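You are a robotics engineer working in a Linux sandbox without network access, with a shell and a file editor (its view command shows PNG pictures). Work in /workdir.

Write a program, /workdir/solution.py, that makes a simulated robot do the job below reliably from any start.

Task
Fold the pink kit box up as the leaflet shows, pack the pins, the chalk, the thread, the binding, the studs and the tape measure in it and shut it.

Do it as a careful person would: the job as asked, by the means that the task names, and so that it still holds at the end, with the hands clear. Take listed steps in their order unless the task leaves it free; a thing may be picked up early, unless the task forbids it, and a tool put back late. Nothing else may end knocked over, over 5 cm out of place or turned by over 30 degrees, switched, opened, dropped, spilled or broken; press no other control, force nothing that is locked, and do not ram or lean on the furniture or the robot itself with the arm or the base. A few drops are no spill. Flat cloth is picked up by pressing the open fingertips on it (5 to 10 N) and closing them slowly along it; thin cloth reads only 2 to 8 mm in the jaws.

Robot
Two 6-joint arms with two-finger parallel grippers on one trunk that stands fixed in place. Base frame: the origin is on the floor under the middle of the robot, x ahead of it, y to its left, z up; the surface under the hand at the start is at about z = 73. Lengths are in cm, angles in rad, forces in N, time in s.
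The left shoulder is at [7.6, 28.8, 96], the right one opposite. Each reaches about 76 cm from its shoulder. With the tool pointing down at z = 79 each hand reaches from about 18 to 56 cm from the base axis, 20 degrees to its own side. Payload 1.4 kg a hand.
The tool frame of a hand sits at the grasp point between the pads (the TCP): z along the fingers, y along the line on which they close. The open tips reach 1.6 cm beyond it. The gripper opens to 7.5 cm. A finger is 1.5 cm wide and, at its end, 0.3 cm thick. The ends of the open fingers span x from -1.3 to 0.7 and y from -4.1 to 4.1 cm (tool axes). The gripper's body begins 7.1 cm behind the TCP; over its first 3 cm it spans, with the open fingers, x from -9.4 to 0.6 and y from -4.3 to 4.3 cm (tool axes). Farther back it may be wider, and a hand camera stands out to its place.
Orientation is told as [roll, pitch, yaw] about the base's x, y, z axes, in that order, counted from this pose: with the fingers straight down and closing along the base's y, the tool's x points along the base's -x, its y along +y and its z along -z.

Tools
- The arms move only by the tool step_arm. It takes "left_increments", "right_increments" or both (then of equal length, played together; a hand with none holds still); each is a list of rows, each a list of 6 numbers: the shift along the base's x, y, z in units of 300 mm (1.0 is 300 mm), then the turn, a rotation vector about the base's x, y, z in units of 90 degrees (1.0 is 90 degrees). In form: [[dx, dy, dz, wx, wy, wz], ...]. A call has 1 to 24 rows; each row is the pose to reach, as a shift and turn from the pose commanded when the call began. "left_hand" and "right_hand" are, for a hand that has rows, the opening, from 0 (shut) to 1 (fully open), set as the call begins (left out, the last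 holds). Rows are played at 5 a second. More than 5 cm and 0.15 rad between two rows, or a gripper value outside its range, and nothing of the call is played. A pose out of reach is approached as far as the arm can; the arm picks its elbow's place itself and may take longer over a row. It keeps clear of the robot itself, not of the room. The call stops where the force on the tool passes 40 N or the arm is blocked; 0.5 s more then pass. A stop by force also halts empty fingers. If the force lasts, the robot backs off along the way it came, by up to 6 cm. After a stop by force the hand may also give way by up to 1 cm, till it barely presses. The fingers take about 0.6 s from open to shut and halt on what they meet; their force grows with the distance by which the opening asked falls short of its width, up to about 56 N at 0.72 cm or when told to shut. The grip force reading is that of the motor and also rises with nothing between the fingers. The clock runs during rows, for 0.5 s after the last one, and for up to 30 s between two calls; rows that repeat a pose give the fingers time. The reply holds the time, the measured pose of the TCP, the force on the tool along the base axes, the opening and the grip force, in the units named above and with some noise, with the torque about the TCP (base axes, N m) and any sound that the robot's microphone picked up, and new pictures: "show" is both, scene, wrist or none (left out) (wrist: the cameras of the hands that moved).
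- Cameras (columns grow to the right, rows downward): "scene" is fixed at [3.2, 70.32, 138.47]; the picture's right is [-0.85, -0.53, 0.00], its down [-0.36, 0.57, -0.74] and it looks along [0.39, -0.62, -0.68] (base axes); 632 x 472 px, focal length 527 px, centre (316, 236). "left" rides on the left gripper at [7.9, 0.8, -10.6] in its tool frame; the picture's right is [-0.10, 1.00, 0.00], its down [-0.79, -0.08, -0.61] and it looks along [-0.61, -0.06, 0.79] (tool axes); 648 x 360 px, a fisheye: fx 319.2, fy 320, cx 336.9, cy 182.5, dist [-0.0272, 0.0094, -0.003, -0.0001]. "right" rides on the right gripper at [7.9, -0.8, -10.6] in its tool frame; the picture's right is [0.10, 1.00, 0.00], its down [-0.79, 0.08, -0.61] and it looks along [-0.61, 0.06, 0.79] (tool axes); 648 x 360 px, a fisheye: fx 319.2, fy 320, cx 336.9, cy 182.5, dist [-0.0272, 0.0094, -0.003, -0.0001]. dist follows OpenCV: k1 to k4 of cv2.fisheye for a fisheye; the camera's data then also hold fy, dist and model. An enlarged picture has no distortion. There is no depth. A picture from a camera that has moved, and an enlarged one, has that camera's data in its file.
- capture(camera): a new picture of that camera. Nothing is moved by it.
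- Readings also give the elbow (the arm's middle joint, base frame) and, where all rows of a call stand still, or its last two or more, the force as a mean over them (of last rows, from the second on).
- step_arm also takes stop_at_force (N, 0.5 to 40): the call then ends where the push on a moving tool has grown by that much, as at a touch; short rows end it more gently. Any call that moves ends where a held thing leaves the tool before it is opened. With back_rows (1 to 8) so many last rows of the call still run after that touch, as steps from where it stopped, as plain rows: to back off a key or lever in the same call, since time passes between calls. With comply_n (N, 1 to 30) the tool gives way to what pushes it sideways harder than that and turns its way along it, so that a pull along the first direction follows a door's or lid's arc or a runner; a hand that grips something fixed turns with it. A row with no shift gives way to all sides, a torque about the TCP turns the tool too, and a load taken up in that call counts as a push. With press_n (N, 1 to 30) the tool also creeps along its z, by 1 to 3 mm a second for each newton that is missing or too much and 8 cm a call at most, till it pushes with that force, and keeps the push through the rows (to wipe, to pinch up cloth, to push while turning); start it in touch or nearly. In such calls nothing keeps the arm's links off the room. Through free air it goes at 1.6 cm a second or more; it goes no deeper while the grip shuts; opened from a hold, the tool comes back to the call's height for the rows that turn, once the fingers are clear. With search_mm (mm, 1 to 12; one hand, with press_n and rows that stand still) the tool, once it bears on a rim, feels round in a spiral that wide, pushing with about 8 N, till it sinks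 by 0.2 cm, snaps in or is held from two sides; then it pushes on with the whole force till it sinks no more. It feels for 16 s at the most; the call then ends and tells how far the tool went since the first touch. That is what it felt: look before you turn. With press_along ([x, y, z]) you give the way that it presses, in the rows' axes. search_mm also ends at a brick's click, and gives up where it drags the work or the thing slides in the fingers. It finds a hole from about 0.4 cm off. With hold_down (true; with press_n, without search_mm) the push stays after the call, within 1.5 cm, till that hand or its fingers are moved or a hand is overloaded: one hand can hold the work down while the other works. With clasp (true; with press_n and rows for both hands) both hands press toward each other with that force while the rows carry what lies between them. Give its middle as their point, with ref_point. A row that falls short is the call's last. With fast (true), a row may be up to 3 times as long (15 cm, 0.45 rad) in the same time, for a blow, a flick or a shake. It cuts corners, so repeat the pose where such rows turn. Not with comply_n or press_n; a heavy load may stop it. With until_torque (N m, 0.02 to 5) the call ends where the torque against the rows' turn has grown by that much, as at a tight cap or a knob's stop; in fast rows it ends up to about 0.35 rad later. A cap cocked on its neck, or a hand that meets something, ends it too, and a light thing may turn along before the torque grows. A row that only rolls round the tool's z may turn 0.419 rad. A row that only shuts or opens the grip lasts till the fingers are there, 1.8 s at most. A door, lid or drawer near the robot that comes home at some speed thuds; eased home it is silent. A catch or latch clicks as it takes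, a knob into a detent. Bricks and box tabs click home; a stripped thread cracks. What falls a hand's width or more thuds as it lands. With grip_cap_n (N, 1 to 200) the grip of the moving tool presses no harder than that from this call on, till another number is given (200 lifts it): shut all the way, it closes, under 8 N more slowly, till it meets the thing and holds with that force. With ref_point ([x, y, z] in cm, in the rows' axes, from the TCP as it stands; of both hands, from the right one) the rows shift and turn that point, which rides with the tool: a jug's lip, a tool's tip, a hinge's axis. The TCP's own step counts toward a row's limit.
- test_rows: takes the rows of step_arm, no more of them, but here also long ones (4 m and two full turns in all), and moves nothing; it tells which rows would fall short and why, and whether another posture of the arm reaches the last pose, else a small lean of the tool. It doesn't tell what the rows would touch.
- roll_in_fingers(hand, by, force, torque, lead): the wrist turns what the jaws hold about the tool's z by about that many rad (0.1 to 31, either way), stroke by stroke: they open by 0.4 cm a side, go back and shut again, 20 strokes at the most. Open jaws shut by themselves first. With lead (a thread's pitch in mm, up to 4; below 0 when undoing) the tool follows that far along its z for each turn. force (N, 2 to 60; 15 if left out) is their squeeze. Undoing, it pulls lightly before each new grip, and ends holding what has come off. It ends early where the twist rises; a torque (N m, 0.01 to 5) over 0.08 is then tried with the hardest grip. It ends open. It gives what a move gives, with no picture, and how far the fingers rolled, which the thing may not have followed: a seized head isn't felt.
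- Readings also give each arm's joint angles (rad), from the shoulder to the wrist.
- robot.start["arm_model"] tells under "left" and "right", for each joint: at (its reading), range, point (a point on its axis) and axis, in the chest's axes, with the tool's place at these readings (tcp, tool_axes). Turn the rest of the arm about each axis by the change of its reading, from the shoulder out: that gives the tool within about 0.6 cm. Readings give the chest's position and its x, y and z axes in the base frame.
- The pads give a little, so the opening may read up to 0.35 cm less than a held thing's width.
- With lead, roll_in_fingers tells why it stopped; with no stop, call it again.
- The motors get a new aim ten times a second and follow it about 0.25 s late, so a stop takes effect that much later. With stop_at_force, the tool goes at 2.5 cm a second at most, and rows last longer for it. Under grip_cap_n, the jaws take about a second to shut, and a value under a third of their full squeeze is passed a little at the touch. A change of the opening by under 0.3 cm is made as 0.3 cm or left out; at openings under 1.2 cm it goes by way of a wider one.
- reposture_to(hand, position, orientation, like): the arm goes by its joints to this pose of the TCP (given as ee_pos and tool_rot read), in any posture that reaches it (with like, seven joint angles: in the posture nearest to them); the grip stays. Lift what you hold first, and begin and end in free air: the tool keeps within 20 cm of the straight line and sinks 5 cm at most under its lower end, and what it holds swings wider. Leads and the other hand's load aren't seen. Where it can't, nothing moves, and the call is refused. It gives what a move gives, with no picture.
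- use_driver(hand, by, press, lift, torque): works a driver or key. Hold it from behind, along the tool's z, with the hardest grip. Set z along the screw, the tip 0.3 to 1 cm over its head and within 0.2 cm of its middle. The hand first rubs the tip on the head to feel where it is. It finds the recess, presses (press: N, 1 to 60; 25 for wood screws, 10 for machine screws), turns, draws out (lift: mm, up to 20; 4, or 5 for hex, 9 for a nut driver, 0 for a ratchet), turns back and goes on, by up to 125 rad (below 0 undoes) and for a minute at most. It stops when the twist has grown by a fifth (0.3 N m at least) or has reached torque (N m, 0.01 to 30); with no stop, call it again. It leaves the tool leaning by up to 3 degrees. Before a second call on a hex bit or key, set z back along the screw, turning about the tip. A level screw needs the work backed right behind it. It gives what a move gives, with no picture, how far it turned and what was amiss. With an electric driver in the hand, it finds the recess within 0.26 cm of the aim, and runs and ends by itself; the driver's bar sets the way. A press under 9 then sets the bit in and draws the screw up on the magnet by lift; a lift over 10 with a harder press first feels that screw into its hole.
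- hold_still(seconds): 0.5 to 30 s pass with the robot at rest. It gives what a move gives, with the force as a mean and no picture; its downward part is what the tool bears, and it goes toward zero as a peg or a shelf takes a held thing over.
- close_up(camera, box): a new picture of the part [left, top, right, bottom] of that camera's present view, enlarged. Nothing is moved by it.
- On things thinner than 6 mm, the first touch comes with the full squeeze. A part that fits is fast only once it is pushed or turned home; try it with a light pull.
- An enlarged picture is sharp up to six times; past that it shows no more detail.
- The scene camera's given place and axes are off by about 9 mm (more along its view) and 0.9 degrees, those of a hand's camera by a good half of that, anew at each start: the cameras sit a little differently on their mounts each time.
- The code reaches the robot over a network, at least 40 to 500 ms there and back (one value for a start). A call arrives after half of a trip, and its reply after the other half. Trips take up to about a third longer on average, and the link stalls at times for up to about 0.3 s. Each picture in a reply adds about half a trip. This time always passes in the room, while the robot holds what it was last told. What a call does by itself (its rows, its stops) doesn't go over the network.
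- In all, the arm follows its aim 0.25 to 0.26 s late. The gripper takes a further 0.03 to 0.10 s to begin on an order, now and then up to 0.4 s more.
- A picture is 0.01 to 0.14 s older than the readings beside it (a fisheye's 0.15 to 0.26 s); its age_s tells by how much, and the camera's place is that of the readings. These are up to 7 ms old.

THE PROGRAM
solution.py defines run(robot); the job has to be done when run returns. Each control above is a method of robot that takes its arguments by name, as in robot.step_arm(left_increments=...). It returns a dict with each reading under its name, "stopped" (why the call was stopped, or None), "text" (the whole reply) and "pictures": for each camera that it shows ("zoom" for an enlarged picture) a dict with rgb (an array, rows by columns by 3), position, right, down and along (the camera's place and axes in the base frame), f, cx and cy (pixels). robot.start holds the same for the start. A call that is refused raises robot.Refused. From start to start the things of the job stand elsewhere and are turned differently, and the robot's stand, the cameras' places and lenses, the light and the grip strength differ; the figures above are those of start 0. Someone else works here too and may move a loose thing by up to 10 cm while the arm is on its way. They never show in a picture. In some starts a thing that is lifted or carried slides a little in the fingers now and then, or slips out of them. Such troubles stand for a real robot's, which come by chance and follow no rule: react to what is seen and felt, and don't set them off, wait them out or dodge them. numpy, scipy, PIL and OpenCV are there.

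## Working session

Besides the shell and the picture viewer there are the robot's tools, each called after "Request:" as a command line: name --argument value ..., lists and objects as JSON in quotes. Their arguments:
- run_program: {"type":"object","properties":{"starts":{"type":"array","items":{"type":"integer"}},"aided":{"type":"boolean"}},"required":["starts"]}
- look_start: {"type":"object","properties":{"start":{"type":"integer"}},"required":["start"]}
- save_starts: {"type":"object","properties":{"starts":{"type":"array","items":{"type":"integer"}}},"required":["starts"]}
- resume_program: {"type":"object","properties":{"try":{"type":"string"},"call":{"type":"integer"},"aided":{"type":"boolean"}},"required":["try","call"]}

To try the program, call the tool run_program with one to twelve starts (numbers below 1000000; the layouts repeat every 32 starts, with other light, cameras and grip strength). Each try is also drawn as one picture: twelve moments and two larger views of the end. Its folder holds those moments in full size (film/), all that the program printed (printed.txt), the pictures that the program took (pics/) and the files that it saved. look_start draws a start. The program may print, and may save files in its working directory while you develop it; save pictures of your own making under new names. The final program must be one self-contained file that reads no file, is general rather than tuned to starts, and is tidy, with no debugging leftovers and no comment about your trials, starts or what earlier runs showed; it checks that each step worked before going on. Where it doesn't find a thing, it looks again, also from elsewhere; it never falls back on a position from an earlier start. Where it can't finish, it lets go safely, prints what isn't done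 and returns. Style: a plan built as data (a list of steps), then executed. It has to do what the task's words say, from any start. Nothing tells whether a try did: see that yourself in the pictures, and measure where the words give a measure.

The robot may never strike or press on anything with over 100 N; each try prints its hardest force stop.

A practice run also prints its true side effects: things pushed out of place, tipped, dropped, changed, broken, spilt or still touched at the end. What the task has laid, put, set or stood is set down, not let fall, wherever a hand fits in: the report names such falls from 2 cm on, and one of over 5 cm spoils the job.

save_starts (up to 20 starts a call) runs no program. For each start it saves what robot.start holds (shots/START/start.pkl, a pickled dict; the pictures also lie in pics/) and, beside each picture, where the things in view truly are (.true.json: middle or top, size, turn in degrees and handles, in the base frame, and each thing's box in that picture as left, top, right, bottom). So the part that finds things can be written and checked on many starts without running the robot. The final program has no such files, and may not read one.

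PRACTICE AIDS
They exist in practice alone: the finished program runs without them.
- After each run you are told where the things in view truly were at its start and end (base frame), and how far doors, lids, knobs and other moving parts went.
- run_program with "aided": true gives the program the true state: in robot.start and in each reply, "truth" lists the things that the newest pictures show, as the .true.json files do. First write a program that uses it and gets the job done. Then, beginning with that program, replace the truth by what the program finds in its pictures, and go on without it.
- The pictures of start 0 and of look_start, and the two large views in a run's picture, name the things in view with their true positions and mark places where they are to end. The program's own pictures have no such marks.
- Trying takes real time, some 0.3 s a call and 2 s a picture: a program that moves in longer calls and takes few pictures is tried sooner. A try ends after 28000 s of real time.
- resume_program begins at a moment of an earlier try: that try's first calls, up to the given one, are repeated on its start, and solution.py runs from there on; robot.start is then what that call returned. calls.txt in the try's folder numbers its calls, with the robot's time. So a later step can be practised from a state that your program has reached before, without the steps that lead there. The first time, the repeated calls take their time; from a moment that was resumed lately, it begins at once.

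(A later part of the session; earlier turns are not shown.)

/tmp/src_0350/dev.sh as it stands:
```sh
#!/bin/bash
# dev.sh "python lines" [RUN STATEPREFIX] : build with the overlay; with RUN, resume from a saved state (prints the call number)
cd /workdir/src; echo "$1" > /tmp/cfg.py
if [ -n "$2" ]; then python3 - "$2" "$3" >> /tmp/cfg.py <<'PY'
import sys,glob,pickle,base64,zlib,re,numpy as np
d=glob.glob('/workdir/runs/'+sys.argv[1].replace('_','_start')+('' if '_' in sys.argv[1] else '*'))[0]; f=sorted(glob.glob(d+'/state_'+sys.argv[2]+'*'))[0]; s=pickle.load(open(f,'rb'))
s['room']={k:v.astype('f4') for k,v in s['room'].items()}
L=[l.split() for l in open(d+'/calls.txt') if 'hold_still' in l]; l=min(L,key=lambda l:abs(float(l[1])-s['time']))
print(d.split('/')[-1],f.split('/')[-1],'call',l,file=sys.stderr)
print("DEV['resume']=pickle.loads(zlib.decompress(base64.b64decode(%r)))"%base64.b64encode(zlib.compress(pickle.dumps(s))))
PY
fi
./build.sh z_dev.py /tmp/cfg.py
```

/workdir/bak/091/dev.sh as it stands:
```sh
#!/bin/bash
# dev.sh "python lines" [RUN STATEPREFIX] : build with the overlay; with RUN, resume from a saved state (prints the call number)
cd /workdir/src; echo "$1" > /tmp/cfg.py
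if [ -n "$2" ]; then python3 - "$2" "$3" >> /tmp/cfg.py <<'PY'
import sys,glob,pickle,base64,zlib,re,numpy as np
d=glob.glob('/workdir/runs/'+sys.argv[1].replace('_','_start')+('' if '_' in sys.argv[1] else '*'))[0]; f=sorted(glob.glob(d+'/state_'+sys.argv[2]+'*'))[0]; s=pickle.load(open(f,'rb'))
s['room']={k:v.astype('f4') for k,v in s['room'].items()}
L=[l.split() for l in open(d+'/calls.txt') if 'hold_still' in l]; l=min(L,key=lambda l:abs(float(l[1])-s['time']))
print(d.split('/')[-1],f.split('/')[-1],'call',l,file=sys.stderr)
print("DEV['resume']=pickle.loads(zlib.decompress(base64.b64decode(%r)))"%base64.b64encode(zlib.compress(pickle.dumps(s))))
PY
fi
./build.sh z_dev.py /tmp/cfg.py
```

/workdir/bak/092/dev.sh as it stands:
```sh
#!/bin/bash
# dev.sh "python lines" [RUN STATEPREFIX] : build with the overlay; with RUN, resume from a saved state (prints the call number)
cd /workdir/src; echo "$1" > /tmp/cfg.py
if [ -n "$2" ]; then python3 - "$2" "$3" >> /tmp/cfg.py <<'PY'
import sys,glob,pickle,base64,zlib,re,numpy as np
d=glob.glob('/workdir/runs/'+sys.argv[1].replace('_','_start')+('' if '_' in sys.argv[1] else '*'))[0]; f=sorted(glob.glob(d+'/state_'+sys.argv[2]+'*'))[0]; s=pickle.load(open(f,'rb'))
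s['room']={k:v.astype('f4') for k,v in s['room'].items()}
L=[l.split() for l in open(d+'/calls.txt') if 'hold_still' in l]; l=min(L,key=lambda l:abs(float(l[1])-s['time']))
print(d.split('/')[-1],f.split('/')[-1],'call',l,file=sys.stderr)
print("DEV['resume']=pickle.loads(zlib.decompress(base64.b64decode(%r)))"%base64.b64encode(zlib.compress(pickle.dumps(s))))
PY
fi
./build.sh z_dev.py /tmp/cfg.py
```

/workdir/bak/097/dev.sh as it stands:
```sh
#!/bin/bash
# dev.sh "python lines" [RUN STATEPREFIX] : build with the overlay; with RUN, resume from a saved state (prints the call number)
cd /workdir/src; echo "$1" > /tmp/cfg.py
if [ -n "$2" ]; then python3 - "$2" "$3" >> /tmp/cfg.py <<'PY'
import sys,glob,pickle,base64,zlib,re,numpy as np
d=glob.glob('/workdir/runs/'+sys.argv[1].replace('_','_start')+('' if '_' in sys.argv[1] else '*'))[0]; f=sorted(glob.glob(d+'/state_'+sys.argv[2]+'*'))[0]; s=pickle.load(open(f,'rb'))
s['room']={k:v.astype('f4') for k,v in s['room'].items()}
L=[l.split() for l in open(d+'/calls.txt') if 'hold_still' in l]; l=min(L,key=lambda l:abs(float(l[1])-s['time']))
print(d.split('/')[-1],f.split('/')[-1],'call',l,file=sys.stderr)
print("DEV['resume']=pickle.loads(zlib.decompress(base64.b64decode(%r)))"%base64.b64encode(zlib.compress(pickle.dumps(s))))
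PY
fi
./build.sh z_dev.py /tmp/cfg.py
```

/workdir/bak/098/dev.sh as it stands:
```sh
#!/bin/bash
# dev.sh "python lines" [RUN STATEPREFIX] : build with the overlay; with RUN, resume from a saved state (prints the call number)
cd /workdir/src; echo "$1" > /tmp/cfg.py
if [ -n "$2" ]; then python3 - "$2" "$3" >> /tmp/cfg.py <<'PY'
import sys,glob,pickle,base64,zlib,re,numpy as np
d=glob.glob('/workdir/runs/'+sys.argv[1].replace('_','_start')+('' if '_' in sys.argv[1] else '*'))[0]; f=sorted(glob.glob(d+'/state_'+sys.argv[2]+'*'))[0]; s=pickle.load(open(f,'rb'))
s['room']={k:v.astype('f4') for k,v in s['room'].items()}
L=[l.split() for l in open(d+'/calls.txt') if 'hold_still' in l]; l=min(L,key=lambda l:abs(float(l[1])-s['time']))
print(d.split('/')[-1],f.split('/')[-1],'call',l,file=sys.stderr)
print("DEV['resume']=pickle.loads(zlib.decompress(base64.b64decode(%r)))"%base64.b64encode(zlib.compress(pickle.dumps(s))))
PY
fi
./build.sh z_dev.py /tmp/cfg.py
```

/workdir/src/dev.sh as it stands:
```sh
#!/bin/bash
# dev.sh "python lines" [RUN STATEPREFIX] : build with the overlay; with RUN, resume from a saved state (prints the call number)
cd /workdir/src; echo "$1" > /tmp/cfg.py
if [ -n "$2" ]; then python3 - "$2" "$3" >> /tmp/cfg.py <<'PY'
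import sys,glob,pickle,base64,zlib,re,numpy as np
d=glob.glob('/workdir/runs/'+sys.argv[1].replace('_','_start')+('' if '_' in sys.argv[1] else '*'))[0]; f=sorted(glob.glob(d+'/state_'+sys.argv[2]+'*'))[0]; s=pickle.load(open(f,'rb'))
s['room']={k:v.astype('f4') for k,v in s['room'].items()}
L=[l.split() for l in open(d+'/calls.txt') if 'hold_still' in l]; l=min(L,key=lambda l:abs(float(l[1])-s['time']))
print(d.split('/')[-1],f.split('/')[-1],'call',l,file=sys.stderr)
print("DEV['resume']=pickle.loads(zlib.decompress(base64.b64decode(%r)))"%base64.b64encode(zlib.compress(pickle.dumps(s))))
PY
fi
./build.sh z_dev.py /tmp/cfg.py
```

```bash
cd /workdir; cat runs/134_start232/calls.txt | head -100 | awk '{printf "%s:%s:%s ", $1,$2,$4}'; echo; ./pc 134_232 0 120; cat src/e_room.py
```

```text
1:0.1:capture 2:0.3:capture 3:0.6:capture 4:0.8:capture 5:1.0:capture 6:12.2:step_arm 7:15.0:step_arm 8:15.2:capture 9:21.8:step_arm 10:23.2:step_arm 11:23.3:capture 12:28.5:step_arm 13:28.6:capture 14:34.8:step_arm 15:35.7:step_arm 16:35.8:capture 17:41.9:step_arm 18:42.0:capture 19:48.3:step_arm 20:49.6:step_arm 21:55.2:step_arm 22:56.4:step_arm 23:56.5:capture 24:63.0:step_arm 25:65.8:step_arm 26:65.9:capture 27:72.0:step_arm 28:72.1:capture 29:72.4:capture 30:79.4:step_arm 31:84.8:step_arm 32:86.7:step_arm 33:86.8:capture 34:93.4:step_arm 35:96.0:step_arm 36:96.2:capture 37:102.4:step_arm 38:102.5:capture 39:102.8:capture 40:131.9:step_arm 41:135.9:step_arm 42:136.0:capture 43:140.9:step_arm 44:145.4:step_arm 45:147.6:step_arm 46:147.8:capture 47:148.0:capture 48:151.3:step_arm 49:156.8:step_arm 50:162.3:step_arm 51:165.6:step_arm 52:165.7:capture 53:171.4:step_arm 54:176.8:step_arm 55:176.9:capture 56:182.6:step_arm 57:183.6:step_arm 58:189.1:step_arm 59:191.7:step_arm 60:191.9:capture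 61:197.5:step_arm 62:201.8:step_arm 63:201.9:capture 64:207.5:step_arm 65:208.9:step_arm 66:209.1:capture 67:218.2:step_arm 68:221.5:step_arm 69:221.6:capture 70:227.4:step_arm 71:232.8:step_arm 72:232.9:capture 73:238.6:step_arm 74:239.6:step_arm 75:245.1:step_arm 76:247.8:step_arm 77:247.9:capture 78:253.6:step_arm 79:257.8:step_arm 80:257.9:capture 81:263.6:step_arm 82:265.0:step_arm 83:265.1:capture 84:274.8:step_arm 85:278.1:step_arm 86:278.2:capture 87:283.9:step_arm 88:289.3:step_arm 89:289.4:capture 90:295.1:step_arm 91:296.3:step_arm 92:301.9:step_arm 93:304.5:step_arm 94:304.6:capture 95:310.3:step_arm 96:314.6:step_arm 97:314.7:capture 98:320.3:step_arm 99:321.7:step_arm 100:321.9:capture 
001_left c1 0.1 | 002_right c2 0.3 | 003_scene c3 0.6 | 004_left c4 0.8 | 005_right c5 1.0 | 009_scene c8 15.2 | 013_right c11 23.3 | 016_right c13 28.6 | 020_right c16 35.8 | 023_right c18 42.0 | 030_left c23 56.5 | 034_left c26 65.9 | 037_left c28 72.1 | 038_scene c29 72.4 | 044_left c33 86.8 | 048_left c36 96.2 | 051_left c38 102.5 | 052_scene c39 102.8 | 056_left c42 136.0 | 061_left c46 147.8 | 062_scene c47 148.0 | 069_left c52 165.7 | 073_left c55 176.9 | 079_right c60 191.9 | 083_right c63 201.9 | 086_scene c66 209.1 | 090_left c69 221.6 | 093_left c72 232.9 | 099_right c77 247.9 | 103_right c80 257.9 | 106_scene c83 265.1 | 109_left c86 278.2 | 113_left c89 289.4 | 119_right c94 304.6

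# ---------------------------------------------------------------- the table and what is on it

@dataclass(frozen=True)
class Thing:
    """Something to pack: its size, its colour as log_colour gives it, and its place in the box."""
    size: tuple
    round: bool
    colour: tuple
    slot: tuple

    def gap(self, spot, points):
        """How far points lie beside the thing when it is at this spot."""
        half = np.array(self.size[:2]) / 2
        rounding = half[0] * self.round
        return box_distance(abs(carried(np.linalg.inv(lying(spot)), points)[:, :2]) - half + rounding) - rounding


THINGS = {
    'pins': Thing((5.4, 3.6, 1.8), False, (-0.35, 0.53), (-6.1, -3.2)),
    'chalk': Thing((5.0, 4.0, 1.7), False, (0.28, -1.25), (5.85, 3.7)),
    'thread': Thing((5.6, 3.8, 1.9), False, (-0.5, -0.53), (5.95, -3.2)),
    'binding': Thing((5.4, 3.4, 1.8), False, (0.48, 0.55), (-6.2, 3.7)),
    'studs': Thing((4.5, 4.5, 1.8), True, (-0.65, -0.02), (-0.1, -3.2)),
    'tape measure': Thing((4.8, 4.8, 1.8), True, (1.15, -0.12), (-0.3, 3.7))}
GREY = np.array([0.08, -0.06])
BOARD = 0.9
# Nearer to the robot than this the table may end, and a wooden floor is hard to tell from it.
FRONT = 28

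CELL, CORNER = 0.5, np.array([-10.0, -70.0])
PLANE = np.stack(np.meshgrid(CORNER[0] + CELL * np.arange(220), CORNER[1] + CELL * np.arange(320), TABLE, indexing='ij'), -1)[:, :, 0]


def painted(polygons):
    """A map of the table's cells that lie in any of these convex polygons."""
    mask = np.zeros(PLANE.shape[:2], np.uint8)
    for polygon in polygons:
        cells = ((np.asarray(polygon)[:, :2] - CORNER) / CELL)[:, ::-1]
        cv2.fillConvexPoly(mask, cv2.convexHull(np.round(16 * cells).astype(np.int32)), 1, shift=4)
    return mask > 0


def signed_distance(mask):
    return CELL * (ndimage.distance_transform_edt(~mask) - ndimage.distance_transform_edt(mask))


def grown(mask, by):
    """The mask widened by so many cm, or narrowed if that is negative."""
    return signed_distance(mask) <= by if mask.any() else mask


def solid(mask, radius):
    """The mask without its specks and streaks, but with its corners."""
    return mask & grown(grown(mask, -radius), 1.6 * radius)


def lookup(chart, points):
    cells = np.moveaxis((points[..., :2] - CORNER) / CELL, -1, 0)
    return ndimage.map_coordinates(chart, cells, order=1, mode='nearest')


def outlines(frames):
    return [carried(T, [(*corner, 0) for corner in BLANK[name].outline]) for T, name in zip(frames, PANELS)]


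def likely_spots(view, image, angles, near, count=4):
    """The spots at which the box, folded like this, best matches the pink in a picture."""
    evidence = np.nan_to_num(sample(image, view.project(PLANE)) - 0.5).astype(np.float32)
    middle = np.array(PLANE.shape[:2]) // 2
    matches = []
    for yaw in range(-180, 180, 4):
        shapes = [view.origin + (p - view.origin) * (view.origin[2] - TABLE) / (view.origin[2] - p[:, 2:])
                  for p in outlines(lying((*near, yaw)) @ fold(angles))]
        shadow = painted([p[:, :2] - near + PLANE[tuple(middle)][:2] for p in shapes]).astype(np.uint8)
        kernel = (shadow - 0.5 * (cv2.dilate(shadow, np.ones((9, 9))) - shadow)).astype(np.float32)
        scores = cv2.filter2D(evidence, -1, kernel, borderType=cv2.BORDER_CONSTANT)
        matches.append((scores.max(), *PLANE[np.unravel_index(scores.argmax(), scores.shape)][:2], yaw))
    spots = []
    for _, *spot in sorted(matches, reverse=True):
        if all(abs(wrap(spot[2] - other[2])) > 20 for other in spots):
            spots.append(np.array(spot))
    return spots[:count]


def thing_corners(thing, spot, foot):
    rim = polar(np.arange(0, 360, 15)) if thing.round else np.array([(1, 1), (1, -1), (-1, -1), (-1, 1)])
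    return carried(lying(spot), [(*xy, foot + z) for xy in rim * thing.size[:2] / 2 for z in (0, thing.size[2])])


def patches_of(rgb, thing):
    """The pixels of the largest patches of a thing's colour; first where it is full, then also where glare pales it."""
    *colours, bright = log_colour(rgb)
    colours, hue = np.stack(colours, -1) - GREY, thing.colour - GREY
    strength, aside = colours @ hue / (hue @ hue), abs(colours @ (unit(hue)[::-1] * (1, -1)))
    shaded_pink = (colours[..., 0] > 0.3) & (abs(colours[..., 1]) < 0.2) & ((colours[..., 0] < 0.75) | (bright < 4.2))
    for core, rim, spread in ((0.62, 0.48, 12), (0.52, 0.33, 90)):
        mask = ndimage.binary_opening((strength > core) & (aside < 0.17) & ~shaded_pink, np.ones((2, 2)))
        mask = ndimage.binary_dilation(mask, iterations=spread, mask=(strength > rim) & (aside < 0.24) & ~shaded_pink)
        labels, count = ndimage.label(ndimage.binary_dilation(mask, iterations=3))
        for label in 1 + np.argsort(-np.bincount(labels[mask], minlength=count + 1)[1:])[:3]:
            yield np.argwhere(mask & (labels == label))[:, ::-1]


def find_thing(view, thing, foot_at):
    """Fit a thing to patches of its colour till one fits well; a list of (miss in cm, spot, height of its foot)."""
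    ways, grid, fits = polar(np.arange(0, 360, 10)), PLANE[::2, ::2].reshape(-1, 3) + 2 * UP, []
    grid_pixels = view.project(grid)
    for pixels in patches_of(view.rgb, thing):
        if len(pixels) < 25 or not view.shows(pixels).all():
            continue
        extents = (pixels @ ways.T).max(0) + 0.5
        place = grid[norm(grid_pixels - (pixels.min(0) + pixels.max(0)) / 2).argmin()]
        if norm(place[:2]) > 80 or unit(view.origin - place)[2] < 0.35:
            continue
        foot, scale = foot_at(place), norm(place - view.origin) / view.focal[0]

        def misses(spot):
            """The patch should reach as far as the whole thing, but its sides may be too dark to show their colour."""
            reach = view.project(thing_corners(thing, spot, foot)) @ ways.T - extents
            top, whole = reach[1::2].max(0), reach.max(0)
            return scale * (0.85 * (np.maximum(top, 0) + np.minimum(whole, 0)) + 0.15 * whole)

        fit = min((least_squares(misses, (*place[:2], yaw), loss='cauchy', f_scale=0.12, x_scale=(1, 1, 20), max_nfev=20)
                   for yaw in ((0,) if thing.round else (0, 45, 90, 135))), key=lambda fit: fit.cost)
        if norm(fit.x[:2] - place[:2]) < 4:
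            fits.append((abs(fit.fun).mean(), fit.x, foot))
            if fits[-1][0] < 0.1:
                break
    return sorted(fits, key=lambda fit: fit[0])


class Room:
    """Maps of the table top, of the board on it, and of everything taller."""

    def __init__(self, sights, frames, places):
        card = painted(outlines(frames))
        wood, other = np.zeros((2, *card.shape), bool)
        for view, hidden in sights:
            bare, cluttered = self.read(view, hidden, card, wood)
            wood, other = wood | bare, other | cluttered
        tray = painted([places] if len(places) else [])
        self.board = solid(~wood & ~grown(card, 0.5) & grown(tray, 8), 2) | grown(tray, 3)
        table = painted([PLANE[wood | self.board | painted(outlines(frames)[:1])]])
        before = np.logical_or.accumulate(table[::-1])[::-1] & ~np.logical_or.accumulate(grown(table, -3))
        tall = solid((other | ~table) & ~wood & ~card & ~before & ~grown(self.board, 1), 1.5)
        edge = tall & (PLANE[..., 0] < FRONT) & (abs(PLANE[..., 1]) < 42)
        tall = ndimage.binary_propagation(grown(tall & ~edge, -5), mask=tall & ~edge)
        self.to_edge = -signed_distance(table & ~np.logical_or.accumulate(edge[::-1])[::-1])
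        self.to_unproven = -signed_distance(painted([PLANE[card | self.board]]))
        self.to_board = signed_distance(self.board)
        self.to_tall = signed_distance(tall)

    @staticmethod
    def read(view, hidden, card, known):
        """The cells that one picture shows to be bare table top, and those it shows to be something else."""
        pixels = view.project(PLANE)
        red, blue, bright = (sample(np.where(hidden, np.nan, layer), pixels) for layer in log_colour(view.rgb))
        seen = (unit(view.origin - PLANE)[..., 2] > 0.4) & (bright > 4.6)
        around = (grown(card, 6) | known) & ~grown(card, 1)
        wooden = seen & around & (red > 0.1) & (red < 0.4) & (blue < -0.18)
        if wooden.sum() < 100:
            return np.zeros_like(card), np.zeros_like(card)
        alike = (abs(red - np.median(red[wooden])) < 0.07) & (abs(blue - np.median(blue[wooden])) < 0.085)
        labels, count = ndimage.label(grown(seen & alike & (np.hypot(*np.gradient(bright)) < 0.12), -1.5))
        far = (labels > 0) & (PLANE[..., 0] > FRONT)
        areas, beside, behind, old = (np.bincount(labels[mask], minlength=count + 1) for mask in (labels > 0, around, around & far, known))
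        table = (areas > 0) & ((areas > 2000) & (beside > 50) | (old > areas / 2))
        return grown(table[labels] | far & (behind > 20)[labels], 2), (bright > 4.6) & ~alike

    def gap(self, middles, radii, load):
        """The gap between balls and the surroundings, with things of this height on the board."""
        over_board = np.maximum(lookup(self.to_board, middles), middles[..., 2] - TABLE - BOARD - load)
        return (np.minimum(lookup(self.to_tall, middles), over_board) - radii).min(-1)
```

View /workdir/runs/134_start232/film.png

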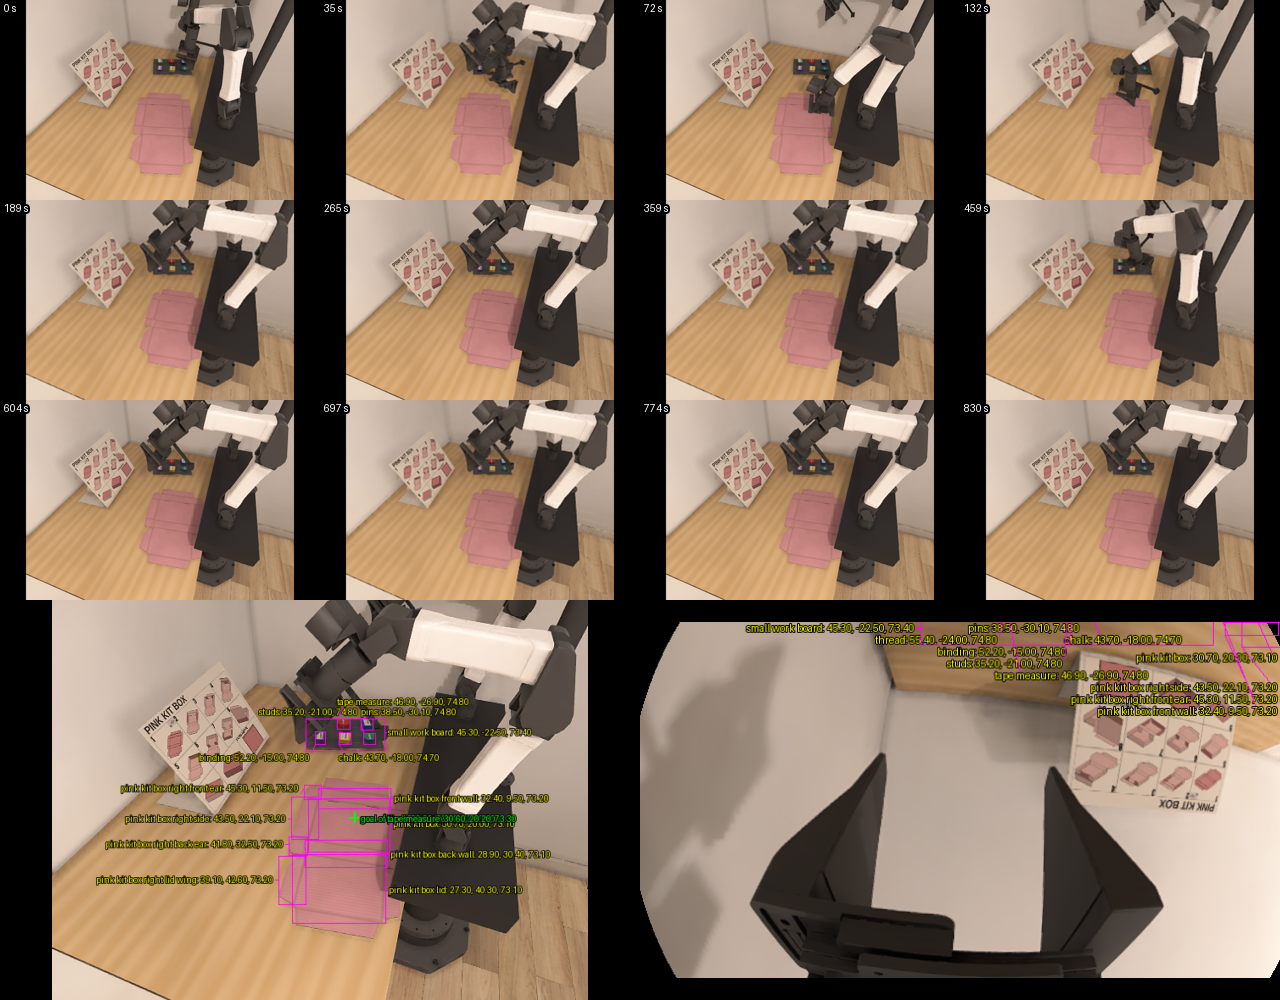

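```bash
cd /workdir && cat src/i_pack.py
```

```text
# ---------------------------------------------------------------- packing

CARRY = 6.2
CANTS = 0, 4, -4, 7, -7, 10, -10, 13, -13


@dataclass(frozen=True)
class Hold:
    """A hand's jaws across a thing's narrow side, or turned from that; pitched about the line they close on, canted across it."""
    hand: str
    pitch: float = 0
    turn: float = 0
    cant: float = 0

    @property
    def clearance(self):
        """How high above what the thing lies on the lowest point of the open fingers is to be."""
        return 0.35 - 0.025 * abs(self.cant)

    def around(self, spot, foot):
        level = axes_of(-UP, np.array([*polar(spot[2] + self.turn), 0]))
        axes = level @ rot(X, self.cant) @ rot(Y, self.pitch)
        tip = np.array([*spot[:2], foot + self.clearance + 0.0105 * abs(self.pitch) + 0.058 * abs(self.cant)])
        return Aim(pose(tip + polar(self.pitch) @ (0.35, 0.8) * level[:, 0] - TIP * axes[:, 2], axes))


@dataclass(frozen=True)
class Load:
    """A thing in a hand: the aim at which it was picked up, and the opening at which the jaws hold it."""
    name: str
    hand: str
    pick: Aim
    width: float

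    def check(self, rig):
        if rig.width(self.hand) < self.width - 1:
            rig.load = None
            rig.hunt(self.name)
            raise Trouble(f'the {self.name} slipped out')

    def plumb(self, rig, height):
        """The aim straight above or below the hand, so much higher than where the thing was picked up."""
        here = Aim(rig.tool(self.hand))
        return here.shifted((self.pick.pose[2, 3] + height - here.pose[2, 3]) * UP)

    def bring(self, rig, put):
        """Lift the thing and carry it to above an aim."""
        rig.move(self.hand, [self.plumb(rig, CARRY)], pace=2)
        self.check(rig)
        rig.fly(self.hand, put.shifted(CARRY * UP).pose, floor=3)
        self.check(rig)

    def set_down(self, rig, put):
        rig.move(self.hand, [put.shifted(2.2 * UP)], pace=1.5, free=True)
        rig.move(self.hand, [put], pace=0.6)
        self.check(rig)
        rig.grip(self.hand, self.width + 1)
        rig.load = None
        rig.move(self.hand, [put.shifted(CARRY * UP)], pace=2, rest=2)

    def put_back(self, rig):
        """Set the thing down where it was picked up, or failing that right below the hand."""
        for _ in range(2):
            with suppress(Trouble):
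                self.bring(rig, self.pick)
                self.set_down(rig, self.pick)
            if not rig.load:
                return
        self.set_down(rig, self.plumb(rig, 0))


@dataclass(frozen=True)
class Handling(Step):
    """What is common to the steps that pick a thing up and set it down."""
    name: str
    tries = 8

    def span(self, hold):
        return THINGS[self.name].size[hold.turn % 180 == 0]

    def pick(self, rig, hold):
        spot, foot = rig.things[self.name]
        return hold.around(spot, TABLE + foot)

    def finger_room(self, rig, hold):
        """The gap to the other things where the fingers go down beside this one."""
        half = self.span(hold) / 2
        faces = carried(lying(rig.things[self.name][0] + (0, 0, hold.turn)), list(product((-1.5, 0, 1.5), (half, -half), [0])))
        return min(THINGS[name].gap(spot, faces).min() for name, (spot, _) in rig.things.items() if name != self.name)

    def opening(self, rig, hold):
        return min(JAWS, self.span(hold) + np.clip(self.finger_room(rig, hold) - 0.3, 0.9, 2.6))

    def pick_ease(self, rig, hold):
        """How well the hand reaches the thing, clear of the other things, the surroundings and the box."""
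        hand, aim = hold.hand, self.pick(rig, hold)
        q = joints(hand, np.array([rig.belief.read_tool(hand, aim.shifted(height * UP).pose) for height in (0, CARRY)]))
        ease = min(10 * joint_room(q).min(), rig.trunk_room(hand, q).min() - 0.8)
        if ease <= 0:
            return ease
        skin = gripper_skin(6.6)
        points = carried(aim.pose, skin[:, :3])
        lowest = (points[:, 2] - skin[:, 3]).min() - TABLE - rig.things[self.name][1] - 1.9
        tall = (lookup(rig.room.to_tall, balls(hand, aim.pose)) - BALLS[:, 3]).min() + 1
        card = (card_gap(rig.belief.frames(), points) - skin[:, 3]).min()
        return min(ease, 3 * lowest, tall, 3 * card, max(0.1, self.finger_room(rig, hold) - 0.7))

    def best_hold(self, rig, hand, pitch, turn_by):
        """The ease of the best hold at this pitch, and that hold."""
        holds = [Hold(hand, pitch, turn, cant) for turn, cant in product(range(0, 360, 30 if THINGS[self.name].round else turn_by), CANTS)]
        return max(((min(self.pick_ease(rig, hold), 1.5) * (1 - abs(hold.cant) / 20), hold) for hold in holds), key=lambda pair: pair[0])

    def moved(self, rig, old):
        return norm((rig.things[self.name][0] - old) * (1, 1, 0.06))

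    def hover(self, rig, hold):
        """Bring the open hand over the thing, following it if it has moved."""
        def go_over():
            rig.park(OTHER[hold.hand])
            rig.fly(hold.hand, self.pick(rig, hold).shifted(CARRY * UP).pose, self.opening(rig, hold), floor=3)

        for _ in range(3):
            go_over()
            old = rig.things[self.name][0]
            in_view = rig.locate(self.name, hold.hand)
            if self.pick_ease(rig, hold) <= self.least_ease:
                raise Trouble(f'the {self.name} lay elsewhere')
            if self.moved(rig, old) < 2:
                if not in_view:
                    go_over()
                return
        raise Trouble(f'the {self.name} does not lie still')

    def straddle(self, rig, hold):
        """Lower the open jaws round the thing, feel for what it lies on, and return the aim just above that."""
        hand = hold.hand
        for attempt in range(3):
            self.hover(rig, hold)
            pick, old = self.pick(rig, hold), rig.things[self.name][0]
            rig.move(hand, [pick.shifted(2.5 * UP)], pace=2, width=self.opening(rig, hold), free=True)
            rig.move(hand, [pick.shifted(-1.3 * UP)], pace=0.8, rest=2)
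            rise = (rig.tool(hand) - pick.pose)[2] @ (0, 0, TIP, 1) + hold.clearance
            rig.move(hand, [pick.shifted(rise * UP)], pace=1)
            in_view = rig.spot_thing(self.name, [rig.view(hand)], 0.45)
            if rise < 0.9 + 0.2 * attempt and self.moved(rig, old) < 1.2 + 0.3 * attempt and (in_view or attempt):
                return pick.shifted(rise * UP)
            rig.move(hand, [pick.shifted(CARRY * UP)], pace=2)
        raise Trouble(f'the fingers do not get down beside the {self.name}')

    def take(self, rig, hold):
        """Close the jaws on the thing, and return it as the hand's load."""
        hand, pick = hold.hand, self.straddle(rig, hold)
        rig.grip(hand, 0, cap=22, rest=6)
        width = rig.width(hand)
        if abs(width + 0.15 - self.span(hold)) > 0.8:
            rig.grip(hand, width + 1 if width > 1 else 0)
            rig.move(hand, [pick.shifted(CARRY * UP)], pace=2)
            raise Trouble(f'the jaws did not close on the {self.name}')
        rig.load = Load(self.name, hand, pick, width)
        return rig.load


@dataclass(frozen=True)
class Pack(Handling):
    """Pick a thing up and set it down at its place in the box."""
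    least_ease = 0.15

    def __str__(self):
        return f'packing the {self.name}'

    def done(self, rig):
        return self.name in rig.packed

    def each_way(self, rig, angles):
        for hand, pitch in product(HANDS[::-1], (0, 10, 20, -12, -24)):
            ease, hold = self.best_hold(rig, hand, pitch, 180)
            for yaw in (90, -90):
                put = Hold(hand, pitch).around((*THINGS[self.name].slot, yaw), CARD + 0.1)
                gap = body_gap(put.pose, angles, THINGS[self.name].size[1] + 0.9)
                if ease > 0.3 and gap > 0.1:
                    drawback = min(0.7, abs(pitch) / 100 + 0.6 * (1.5 - ease) + max(0, 0.6 - gap))
                    yield Way(hold, **{hand: [put.shifted(CARRY * UP), put]}, drawback=drawback)

    def ways(self, rig, angles):
        return list(self.each_way(rig, angles))

    def perform(self, rig, way):
        hand, slot = way.choice.hand, THINGS[self.name].slot
        put = getattr(way, hand)[-1]
        load = self.take(rig, way.choice)
        load.bring(rig, put.within(rig.frame))
        rig.look(hand)
        load.set_down(rig, put.within(rig.frame))
        rig.things[self.name] = np.array([*carried(rig.frame, [(*slot, 0)])[0, :2], rig.belief.spot[2] + 90]), CARD
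        rig.packed[self.name] = np.array([*slot, 90])
        rig.look(hand)
        rig.locate(self.name, hand, 0.6)


@dataclass(frozen=True)
class Fetch(Handling):
    """Move a thing to a handier place on the table, if no hold that reaches it would fit into the box."""
    least_ease = 0

    def __str__(self):
        return f'fetching the {self.name}'

    def done(self, rig):
        return self.name in rig.packed or any(Pack(self.name).each_way(rig, rig.belief.angles))

    def free_spots(self, rig):
        """Spots between where the board and the blank lay at first, and so surely on the table, clear of the other things."""
        places = PLANE[::4, ::4].reshape(-1, 3)
        others = [norm(places[:, :2] - spot[:2]) - 8 for name, (spot, _) in rig.things.items() if name != self.name]
        gap = np.min([lookup(rig.room.to_unproven, places) - 6, lookup(rig.room.to_board, places) - 5, *others], 0)
        return np.array([(*place[:2], yaw) for place in places[gap > 0] for yaw in range(-180, 180, 15)])

    def ways(self, rig, angles):
        spots, ways = self.free_spots(rig), []
        away = norm(spots[:, :2] - rig.things[self.name][0][:2])

        def reach(hold):
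            put = hold.around((0, 0, 0), 0.1).within(lying(spots))
            return np.minimum(rig.ease(hold.hand, put), rig.ease(hold.hand, put.shifted(CARRY * UP)))

        again = np.max([reach(Hold(hand, 0, turn)) for hand, turn in product(HANDS, (0, 180))], 0)
        for hand in HANDS:
            holds = (self.best_hold(rig, hand, pitch, 90) for pitch in (0, 10, 18, 24, -12, -24, -32, -38, -42, -45))
            ease, hold = max(holds, key=lambda pair: pair[0])
            open_spots = (np.minimum(again, reach(replace(hold, cant=0))) > 1) & (ease > 0)
            while open_spots.any():
                k = np.where(open_spots, away, np.inf).argmin()
                put = replace(hold, cant=0).around(spots[k], TABLE + 0.1)
                room = np.r_[np.c_[arm_balls(hand, put.pose), ARM_RADII], [(*spots[k, :2], TABLE, 7)]]
                ways.append(Way((hold, spots[k], put), drawback=(1.5 - ease) / 4 + away[k] / 300, card=fold(angles), room=room))
                open_spots &= norm(spots[:, :2] - spots[k, :2]) > 5
        return ways or [Way(None)]

    def perform(self, rig, way):
        if not way.choice:
            rig.hunt(self.name)
            raise Trouble(f'the {self.name} seemed out of reach')
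        hold, spot, put = way.choice
        load = self.take(rig, hold)
        load.bring(rig, put)
        load.set_down(rig, put)
        rig.things[self.name] = spot, 0
        rig.locate(self.name, hold.hand)
```

```bash
cd /workdir && src/dev.sh "DEV.update(stop=1, once=1)
_leg = Site.first_leg
def dev_leg(self, steps):
    try: return _leg(self, steps)
    except Trouble: save(self, 99, self.plan); raise Stop
Site.first_leg = dev_leg
_prospect = prospect
def prospect(rig, plan):
    p = _prospect(rig, plan); note(rig, 'prospect', plan[0], p); return p
"; ./pc 134_234 600 1300 | tr '|' '\n' | awk '{printf "%s %s %s |", $1,$2,$3}' | head -c 5000
```

```text
2857 ../solution.py
604_right c556 1469.3 |607_scene c559 1476.2 |609_right c561 1483.6 |611_right c563 1487.4 |612_scene c564 1487.6 |615_right c567 1498.1 |616_scene c568 1498.3 |618_right c570 1503.1 |619_scene c571 1503.2 |624_left c576 1519.7 |628_left c580 1532.8 |633_right c585 1549.2 |636_right c588 1560.2 |639_scene c591 1566.7 |642_left c594 1580.2 |646_left c598 1585.2 |655_left c607 1606.7 |657_left c609 1610.5 |658_scene c610 1610.7 |661_right c613 1621.1 |662_scene c614 1621.3 |665_left c617 1633.8 |669_left c621 1638.5 |677_left c629 1661.9 |681_left c633 1675.1 |686_right c638 1691.5 |689_right c641 1702.4 |693_scene c644 1708.8 |695_left c646 1715.6 |697_left c648 1720.0 |698_scene c649 1720.2 |701_right c652 1730.8 |702_scene c653 1731.0 |704_right c655 1735.6 |705_scene c656 1735.8 |708_right c659 1744.8 |709_scene c660 1745.0 |712_right c663 1753.7 |713_scene c664 1753.8 |716_left c667 1763.6 |718_left c669 1769.2 |719_scene c670 1769.4 |723_right c674 1782.1 |724_scene c675 1782.3 |726_right c677 1786.9 |727_scene c678 1787.1 |730_right c681 1796.1 |731_scene c682 1796.3 |734_right c685 1805.0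 |735_scene c686 1805.1 |748_left c699 1838.5 |752_left c703 1851.7 |757_right c708 1868.1 |760_right c711 1879.0 |763_scene c714 1885.5 |767_left c718 1894.6 |769_left c720 1900.2 |770_scene c721 1900.4 |776_right c727 1915.4 |777_scene c728 1915.6 |779_right c730 1920.2 |780_scene c731 1920.4 |783_right c734 1929.5 |784_scene c735 1929.7 |787_right c738 1938.4 |788_scene c739 1938.6 |798_left c749 1957.6 |801_left c752 1962.3 |803_left c754 1966.7 |804_scene c755 1966.9 |809_right c760 1979.7 |810_scene c761 1979.8 |812_right c763 1984.5 |813_scene c764 1984.6 |816_right c767 1993.7 |817_scene c768 1993.9 |820_right c771 2002.5 |821_scene c772 2002.7 |825_left c776 2013.5 |828_left c779 2020.1 |829_scene c780 2020.3 |832_right c783 2031.0 |833_scene c784 2031.2 |835_right c786 2035.8 |836_scene c787 2036.0 |839_right c790 2045.1 |840_scene c791 2045.2 |843_right c794 2053.9 |844_scene c795 2054.1 |847_left c798 2064.9 |848_scene c799 2065.1 |850_left c801 2069.0 |851_scene c802 2069.2 |854_right c805 2080.0 |855_scene c806 2080.2 |857_right c808 2084.0 |858_scene c809 2084.2 |862_left c813 2096.1 |863_scene c814 2096.2 |865_left c816 2100.9 |866_scene c817 2101.1 |872_left c823 2118.9 |876_left c827 2132.2 |881_right c832 2148.7 |885_right c836 2160.6 |888_scene c839 2167.4 |890_left c841 2174.8 |893_left c844 2181.4 |894_scene c845 2181.6 |897_right c848 2192.4 |898_scene c849 2192.6 |900_right c851 2197.2 |901_scene c852 2197.3 |904_right c855 2206.4 |905_scene c856 2206.6 |908_right c859 2215.2 |909_scene c860 2215.4 |917_left c868 2233.2 |921_left c872 2238.1 |923_left c874 2242.1 |924_scene c875 2242.2 |929_right c880 2255.1 |930_scene c881 2255.2 |932_right c883 2259.9 |933_scene c884 2260.0 |936_right c887 2269.1 |937_scene c888 2269.3 |940_right c891 2277.9 |941_scene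 c892 2278.1 |946_left c897 2293.9 |950_left c901 2307.0 |955_right c906 2323.5 |959_right c910 2335.4 |962_scene c913 2342.3 |964_left c915 2349.0 |966_left c917 2354.5 |967_scene c918 2354.7 |973_right c924 2369.4 |974_scene c925 2369.6 |976_right c927 2374.2 |977_scene c928 2374.4 |980_right c931 2383.5 |981_scene c932 2383.7 |984_right c935 2392.3 |985_scene c936 2392.5 |994_left c945 2410.1 |997_left c948 2414.3 |999_left c950 2419.1 |1000_scene c951 2419.2 |1002_left c953 2422.9 |1006_left c957 2427.6 |1015_left c966 2451.1 |1019_left c970 2464.3 |1024_right c975 2480.6 |1028_right c979 2492.5 |1031_scene c982 2499.5 |1033_left c984 2506.3 |1035_left c986 2510.3 |1036_scene c987 2510.5 |1040_right c991 2522.8 |1041_scene c992 2523.0 |1043_right c994 2527.6 |1044_scene c995 2527.8 |1047_right c998 2536.8 |1048_scene c999 2537.0 |1051_right c1002 2545.7 |1052_scene c1003 2545.8 |1055_left c1006 2556.6 |1056_scene c1007 2556.8 |1058_left c1009 2560.7 |1059_scene c1010 2560.9 |1064_right c1015 2574.1 |1065_scene c1016 2574.3 |1067_right c1018 2578.1 |1068_scene c1019 2578.3 |1072_left c1023 2590.2 |1073_scene c1024 2590.3 |1077_left c1028 2597.5 |1078_scene c1029 2597.7 |1086_left c1037 2617.9 |1090_left c1041 2631.1 |1095_right c1046 2647.4 |1099_right c1050 2659.4 |1102_scene c1053 2666.2 |
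```

Request:
run_program --starts '[232]' --aided true

```text
start 232: the program ran to its end; ended at 148 s after 49 calls; force stops 0; side effects: none; picture: runs/135_start232/film.png
truly, at the start (base frame, cm): pink kit box middle [36.0, 25.1, 73.1], turned 16.0 degrees; pins middle [38.5, -30.1, 74.8], turned 114.0 degrees; pink kit box inside top [36.0, 25.3, 73.3], turned 16.0 degrees; chalk middle [43.7, -18.0, 74.7], turned 104.0 degrees; thread middle [55.4, -24.0, 74.8], turned 118.0 degrees; binding middle [52.2, -15.0, 74.8], turned 107.0 degrees; studs middle [35.2, -21.0, 74.8], turned 110.0 degrees; tape measure middle [46.9, -26.9, 74.8], turned 110.0 degrees; pink kit box left front ear middle [26.5, 11.1, 73.1], turned to -0.0 degrees (shut 90.0, open 0.0); pink kit box inner wall middle [40.5, 9.8, 73.1], turned to -0.0 degrees (shut 90.0, open 0.0); pink kit box wall top middle [39.8, 12.3, 73.1], turned to -0.0 degrees (shut 90.0, open 0.0); pink kit box front wall middle [39.0, 15.0, 73.1], turned to -0.0 degrees (shut 90.0, open 0.0); pink kit box left side middle [23.5, 21.4, 73.1], turned to 0.0 degrees (shut 90.0, open 0.0); small work board middle [45.3, -22.5, 73.4], turned 110.0 degrees; pink kit box left back ear middle [20.5, 31.5, 73.1], turned to 0.0 degrees (shut 90.0, open 0.0); pink kit box right front ear middle [51.6, 18.5, 73.1], turned to -0.0 degrees (shut 90.0, open 0.0)
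truly, at the end (base frame, cm): pink kit box middle [30.8, 20.2, 73.2], turned 10.0 degrees; pins middle [38.5, -30.1, 74.8], turned 114.0 degrees; pink kit box inside top [30.8, 20.3, 73.3], turned 10.0 degrees; chalk middle [43.7, -18.0, 74.7], turned 104.0 degrees; thread middle [55.4, -24.0, 74.8], turned 118.0 degrees; binding middle [52.2, -15.0, 74.8], turned 107.0 degrees; studs middle [35.2, -21.0, 74.8], turned 110.0 degrees; tape measure middle [46.9, -26.9, 74.8], turned 110.0 degrees; pink kit box front wall middle [32.5, 9.7, 73.2], turned to 0.0 degrees (shut 90.0, open 0.0); pink kit box wall top middle [33.0, 7.0, 73.2], turned to 0.0 degrees (shut 90.0, open 0.0); pink kit box left front ear middle [19.7, 7.4, 73.2], turned to 0.0 degrees (shut 90.0, open 0.0); pink kit box inner wall middle [33.4, 4.4, 73.2], turned to -0.0 degrees (shut 90.0, open 0.0); pink kit box left side middle [17.9, 18.0, 73.2], turned to 0.2 degrees (shut 90.0, open 0.0); pink kit box back wall middle [29.0, 30.6, 73.2], turned to -0.0 degrees (shut 90.0, open 0.0); pink kit box right front ear middle [45.4, 11.7, 73.2], turned to 0.0 degrees (shut 90.0, open 0.0); pink kit box right side middle [43.7, 22.3, 73.2], turned to 0.1 degrees (shut 90.0, open 0.0)
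truly, parts that move: pink kit box left front ear turns from 90 (shut) to 0 (open) degrees: -0 at the start, -0 to -0 on the way, 0 at the end; pink kit box inner wall turns from 90 (shut) to 0 (open) degrees: -0 at the start, -0 to -0 on the way, -0 at the end; pink kit box wall top turns from 90 (shut) to 0 (open) degrees: -0 at the start, -0 to -0 on the way, 0 at the end; pink kit box front wall turns from 90 (shut) to 0 (open) degrees: -0 at the start, -0 to -0 on the way, 0 at the end; pink kit box left side turns from 90 (shut) to 0 (open) degrees: 0 at the start, 0 to 0.2 on the way, 0.2 at the end; pink kit box left back ear turns from 90 (shut) to 0 (open) degrees: 0 at the start, 0 to 0 on the way, 0 at the end; pink kit box right front ear turns from 90 (shut) to 0 (open) degrees: -0 at the start, -0 to -0 on the way, 0 at the end; pink kit box right side turns from 90 (shut) to 0 (open) degrees: 0 at the start, 0 to 0.1 on the way, 0.1 at the end
stopped
cpu 41
```

```bash
cd /workdir && cp bak/final_133.py solution.py; cat runs/135_start232/detail.txt; ls runs/135_start232/state*
```

```text
0 see slr 0.93 (37,26,17) e[0.5 1.2 0.6]
14 see s 0.96 (36,26,17) e[0.5 1.2 0.6]
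22 see r 0.77 !bw0/13 (36,26,17) e[0.4 0.6 0.9]
27 see r 0.85 (36,26,17) e[0.5 0.6 1. ]
35 see r 0.81 (36,26,17) e[0.5 0.5 0.9]
41 see r 0.87 (36,26,17) e[0.4 0.6 0.9]
55 see l 0.90 (37,26,17) e[0.6 0.6 0.8]
64 see l 0.84 (37,26,17) e[0.8 0.6 0.9]
71 see l 0.85 !bw0/16 (37,26,17) e[0.8 0.5 0.9]
85 see l 0.82 !bw1/11 (37,26,17) e[0.7 0.6 0.8]
94 see l 0.91 (37,26,17) e[0.7 0.7 1. ]
100 see l 0.87 !bw0/17 (37,26,17) e[0.7 0.5 0.9]
100 things {'pins': 1.2, 'chalk': 1.6, 'thread': 1.3, 'binding': 1.4, 'studs': 1.4, 'tape measure': 2.6}
100 prospect lifting the left side -215.871699285185
100 prospect lifting the right side -211.340198982323
122 slide None [36.7 25.6 16.9] [26.7 17.6 16.9]
133 see l 0.87 (37,26,17) e[0.8 0.5 0.9]
145 see ls 0.90 (31,21,10) e[0.6 0.4 0.1]
stopped
cpu 41
runs/135_start232/state_00_0121.5.pkl
runs/135_start232/state_99_0148.2.pkl
```

View /workdir/runs/134_start234/film.png

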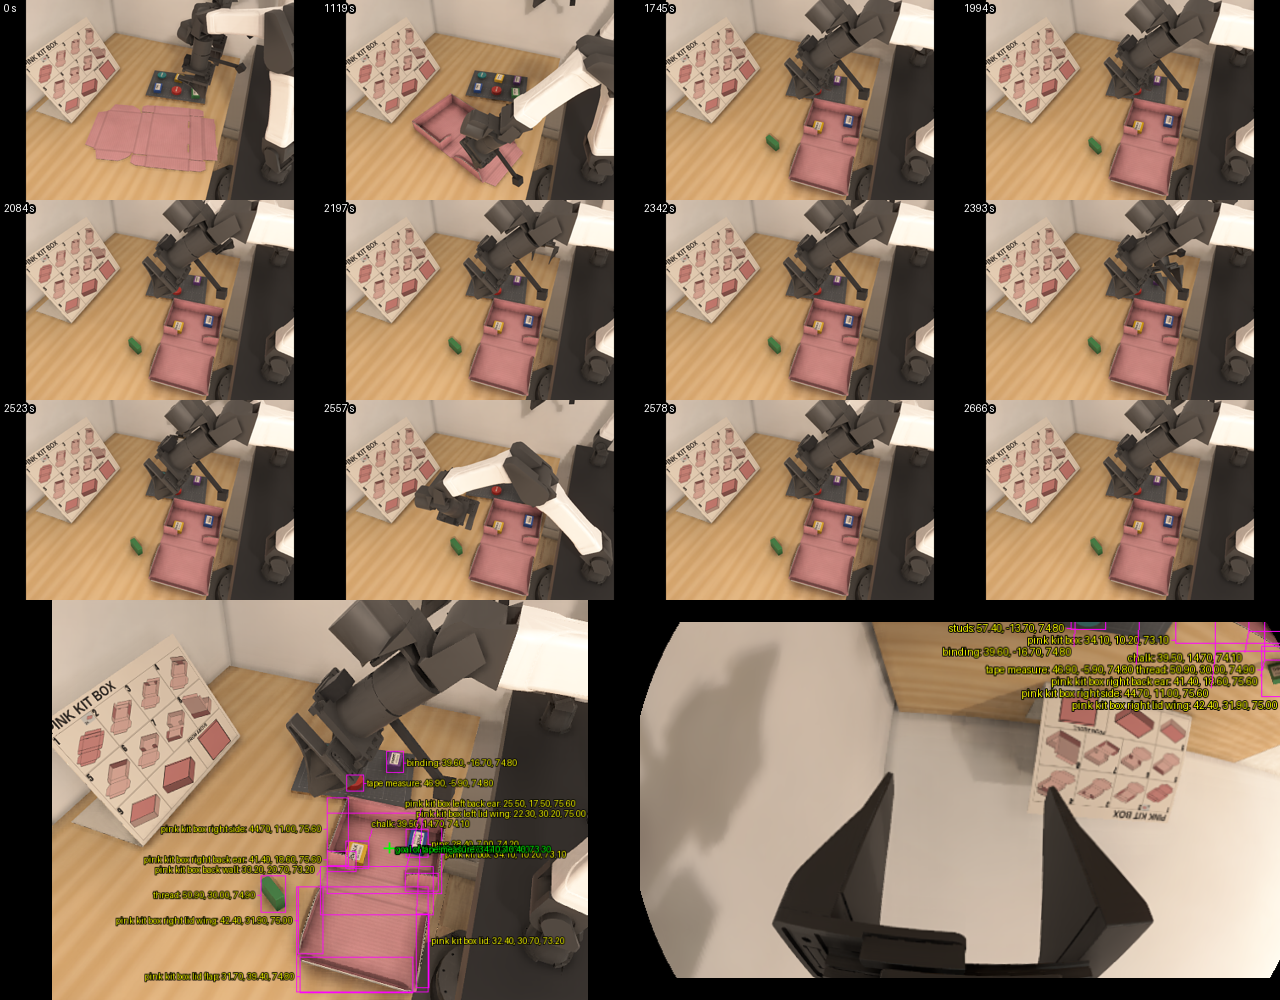

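```bash
cd /workdir && ./pc 134_234 570 608; sed -n 540,560p runs/134_start234/calls.txt; P=runs/134_start234/pics; N=3 S=520 ./pz $(ls $P/*.png | awk -F/ '{split($4,a,"_"); if (a[1]>=580 && a[1]<=612) print}' | sort -t/ -k4 -n | tail -9)
```

```text
573_right c527 1393.9 | 579_right c532 1400.4 | 580_right c533 1400.7 | 582_right c535 1406.7 | 590_left c543 1427.8 | 594_left c547 1440.9 | 599_right c552 1457.4 | 604_right c556 1469.3 | 607_scene c559 1476.2
540 1418.2 s step_arm
541 1423.7 s step_arm
542 1427.7 s step_arm
543 1427.8 s capture
544 1433.4 s step_arm
545 1438.8 s step_arm
546 1440.8 s step_arm
547 1440.9 s capture
548 1446.6 s step_arm
549 1448.2 s step_arm
550 1453.7 s step_arm
551 1457.3 s step_arm
552 1457.4 s capture
553 1463.0 s step_arm
554 1468.5 s step_arm
555 1469.2 s step_arm
556 1469.3 s capture
557 1474.9 s step_arm
558 1476.1 s step_arm
559 1476.2 s capture
560 1483.5 s step_arm
```

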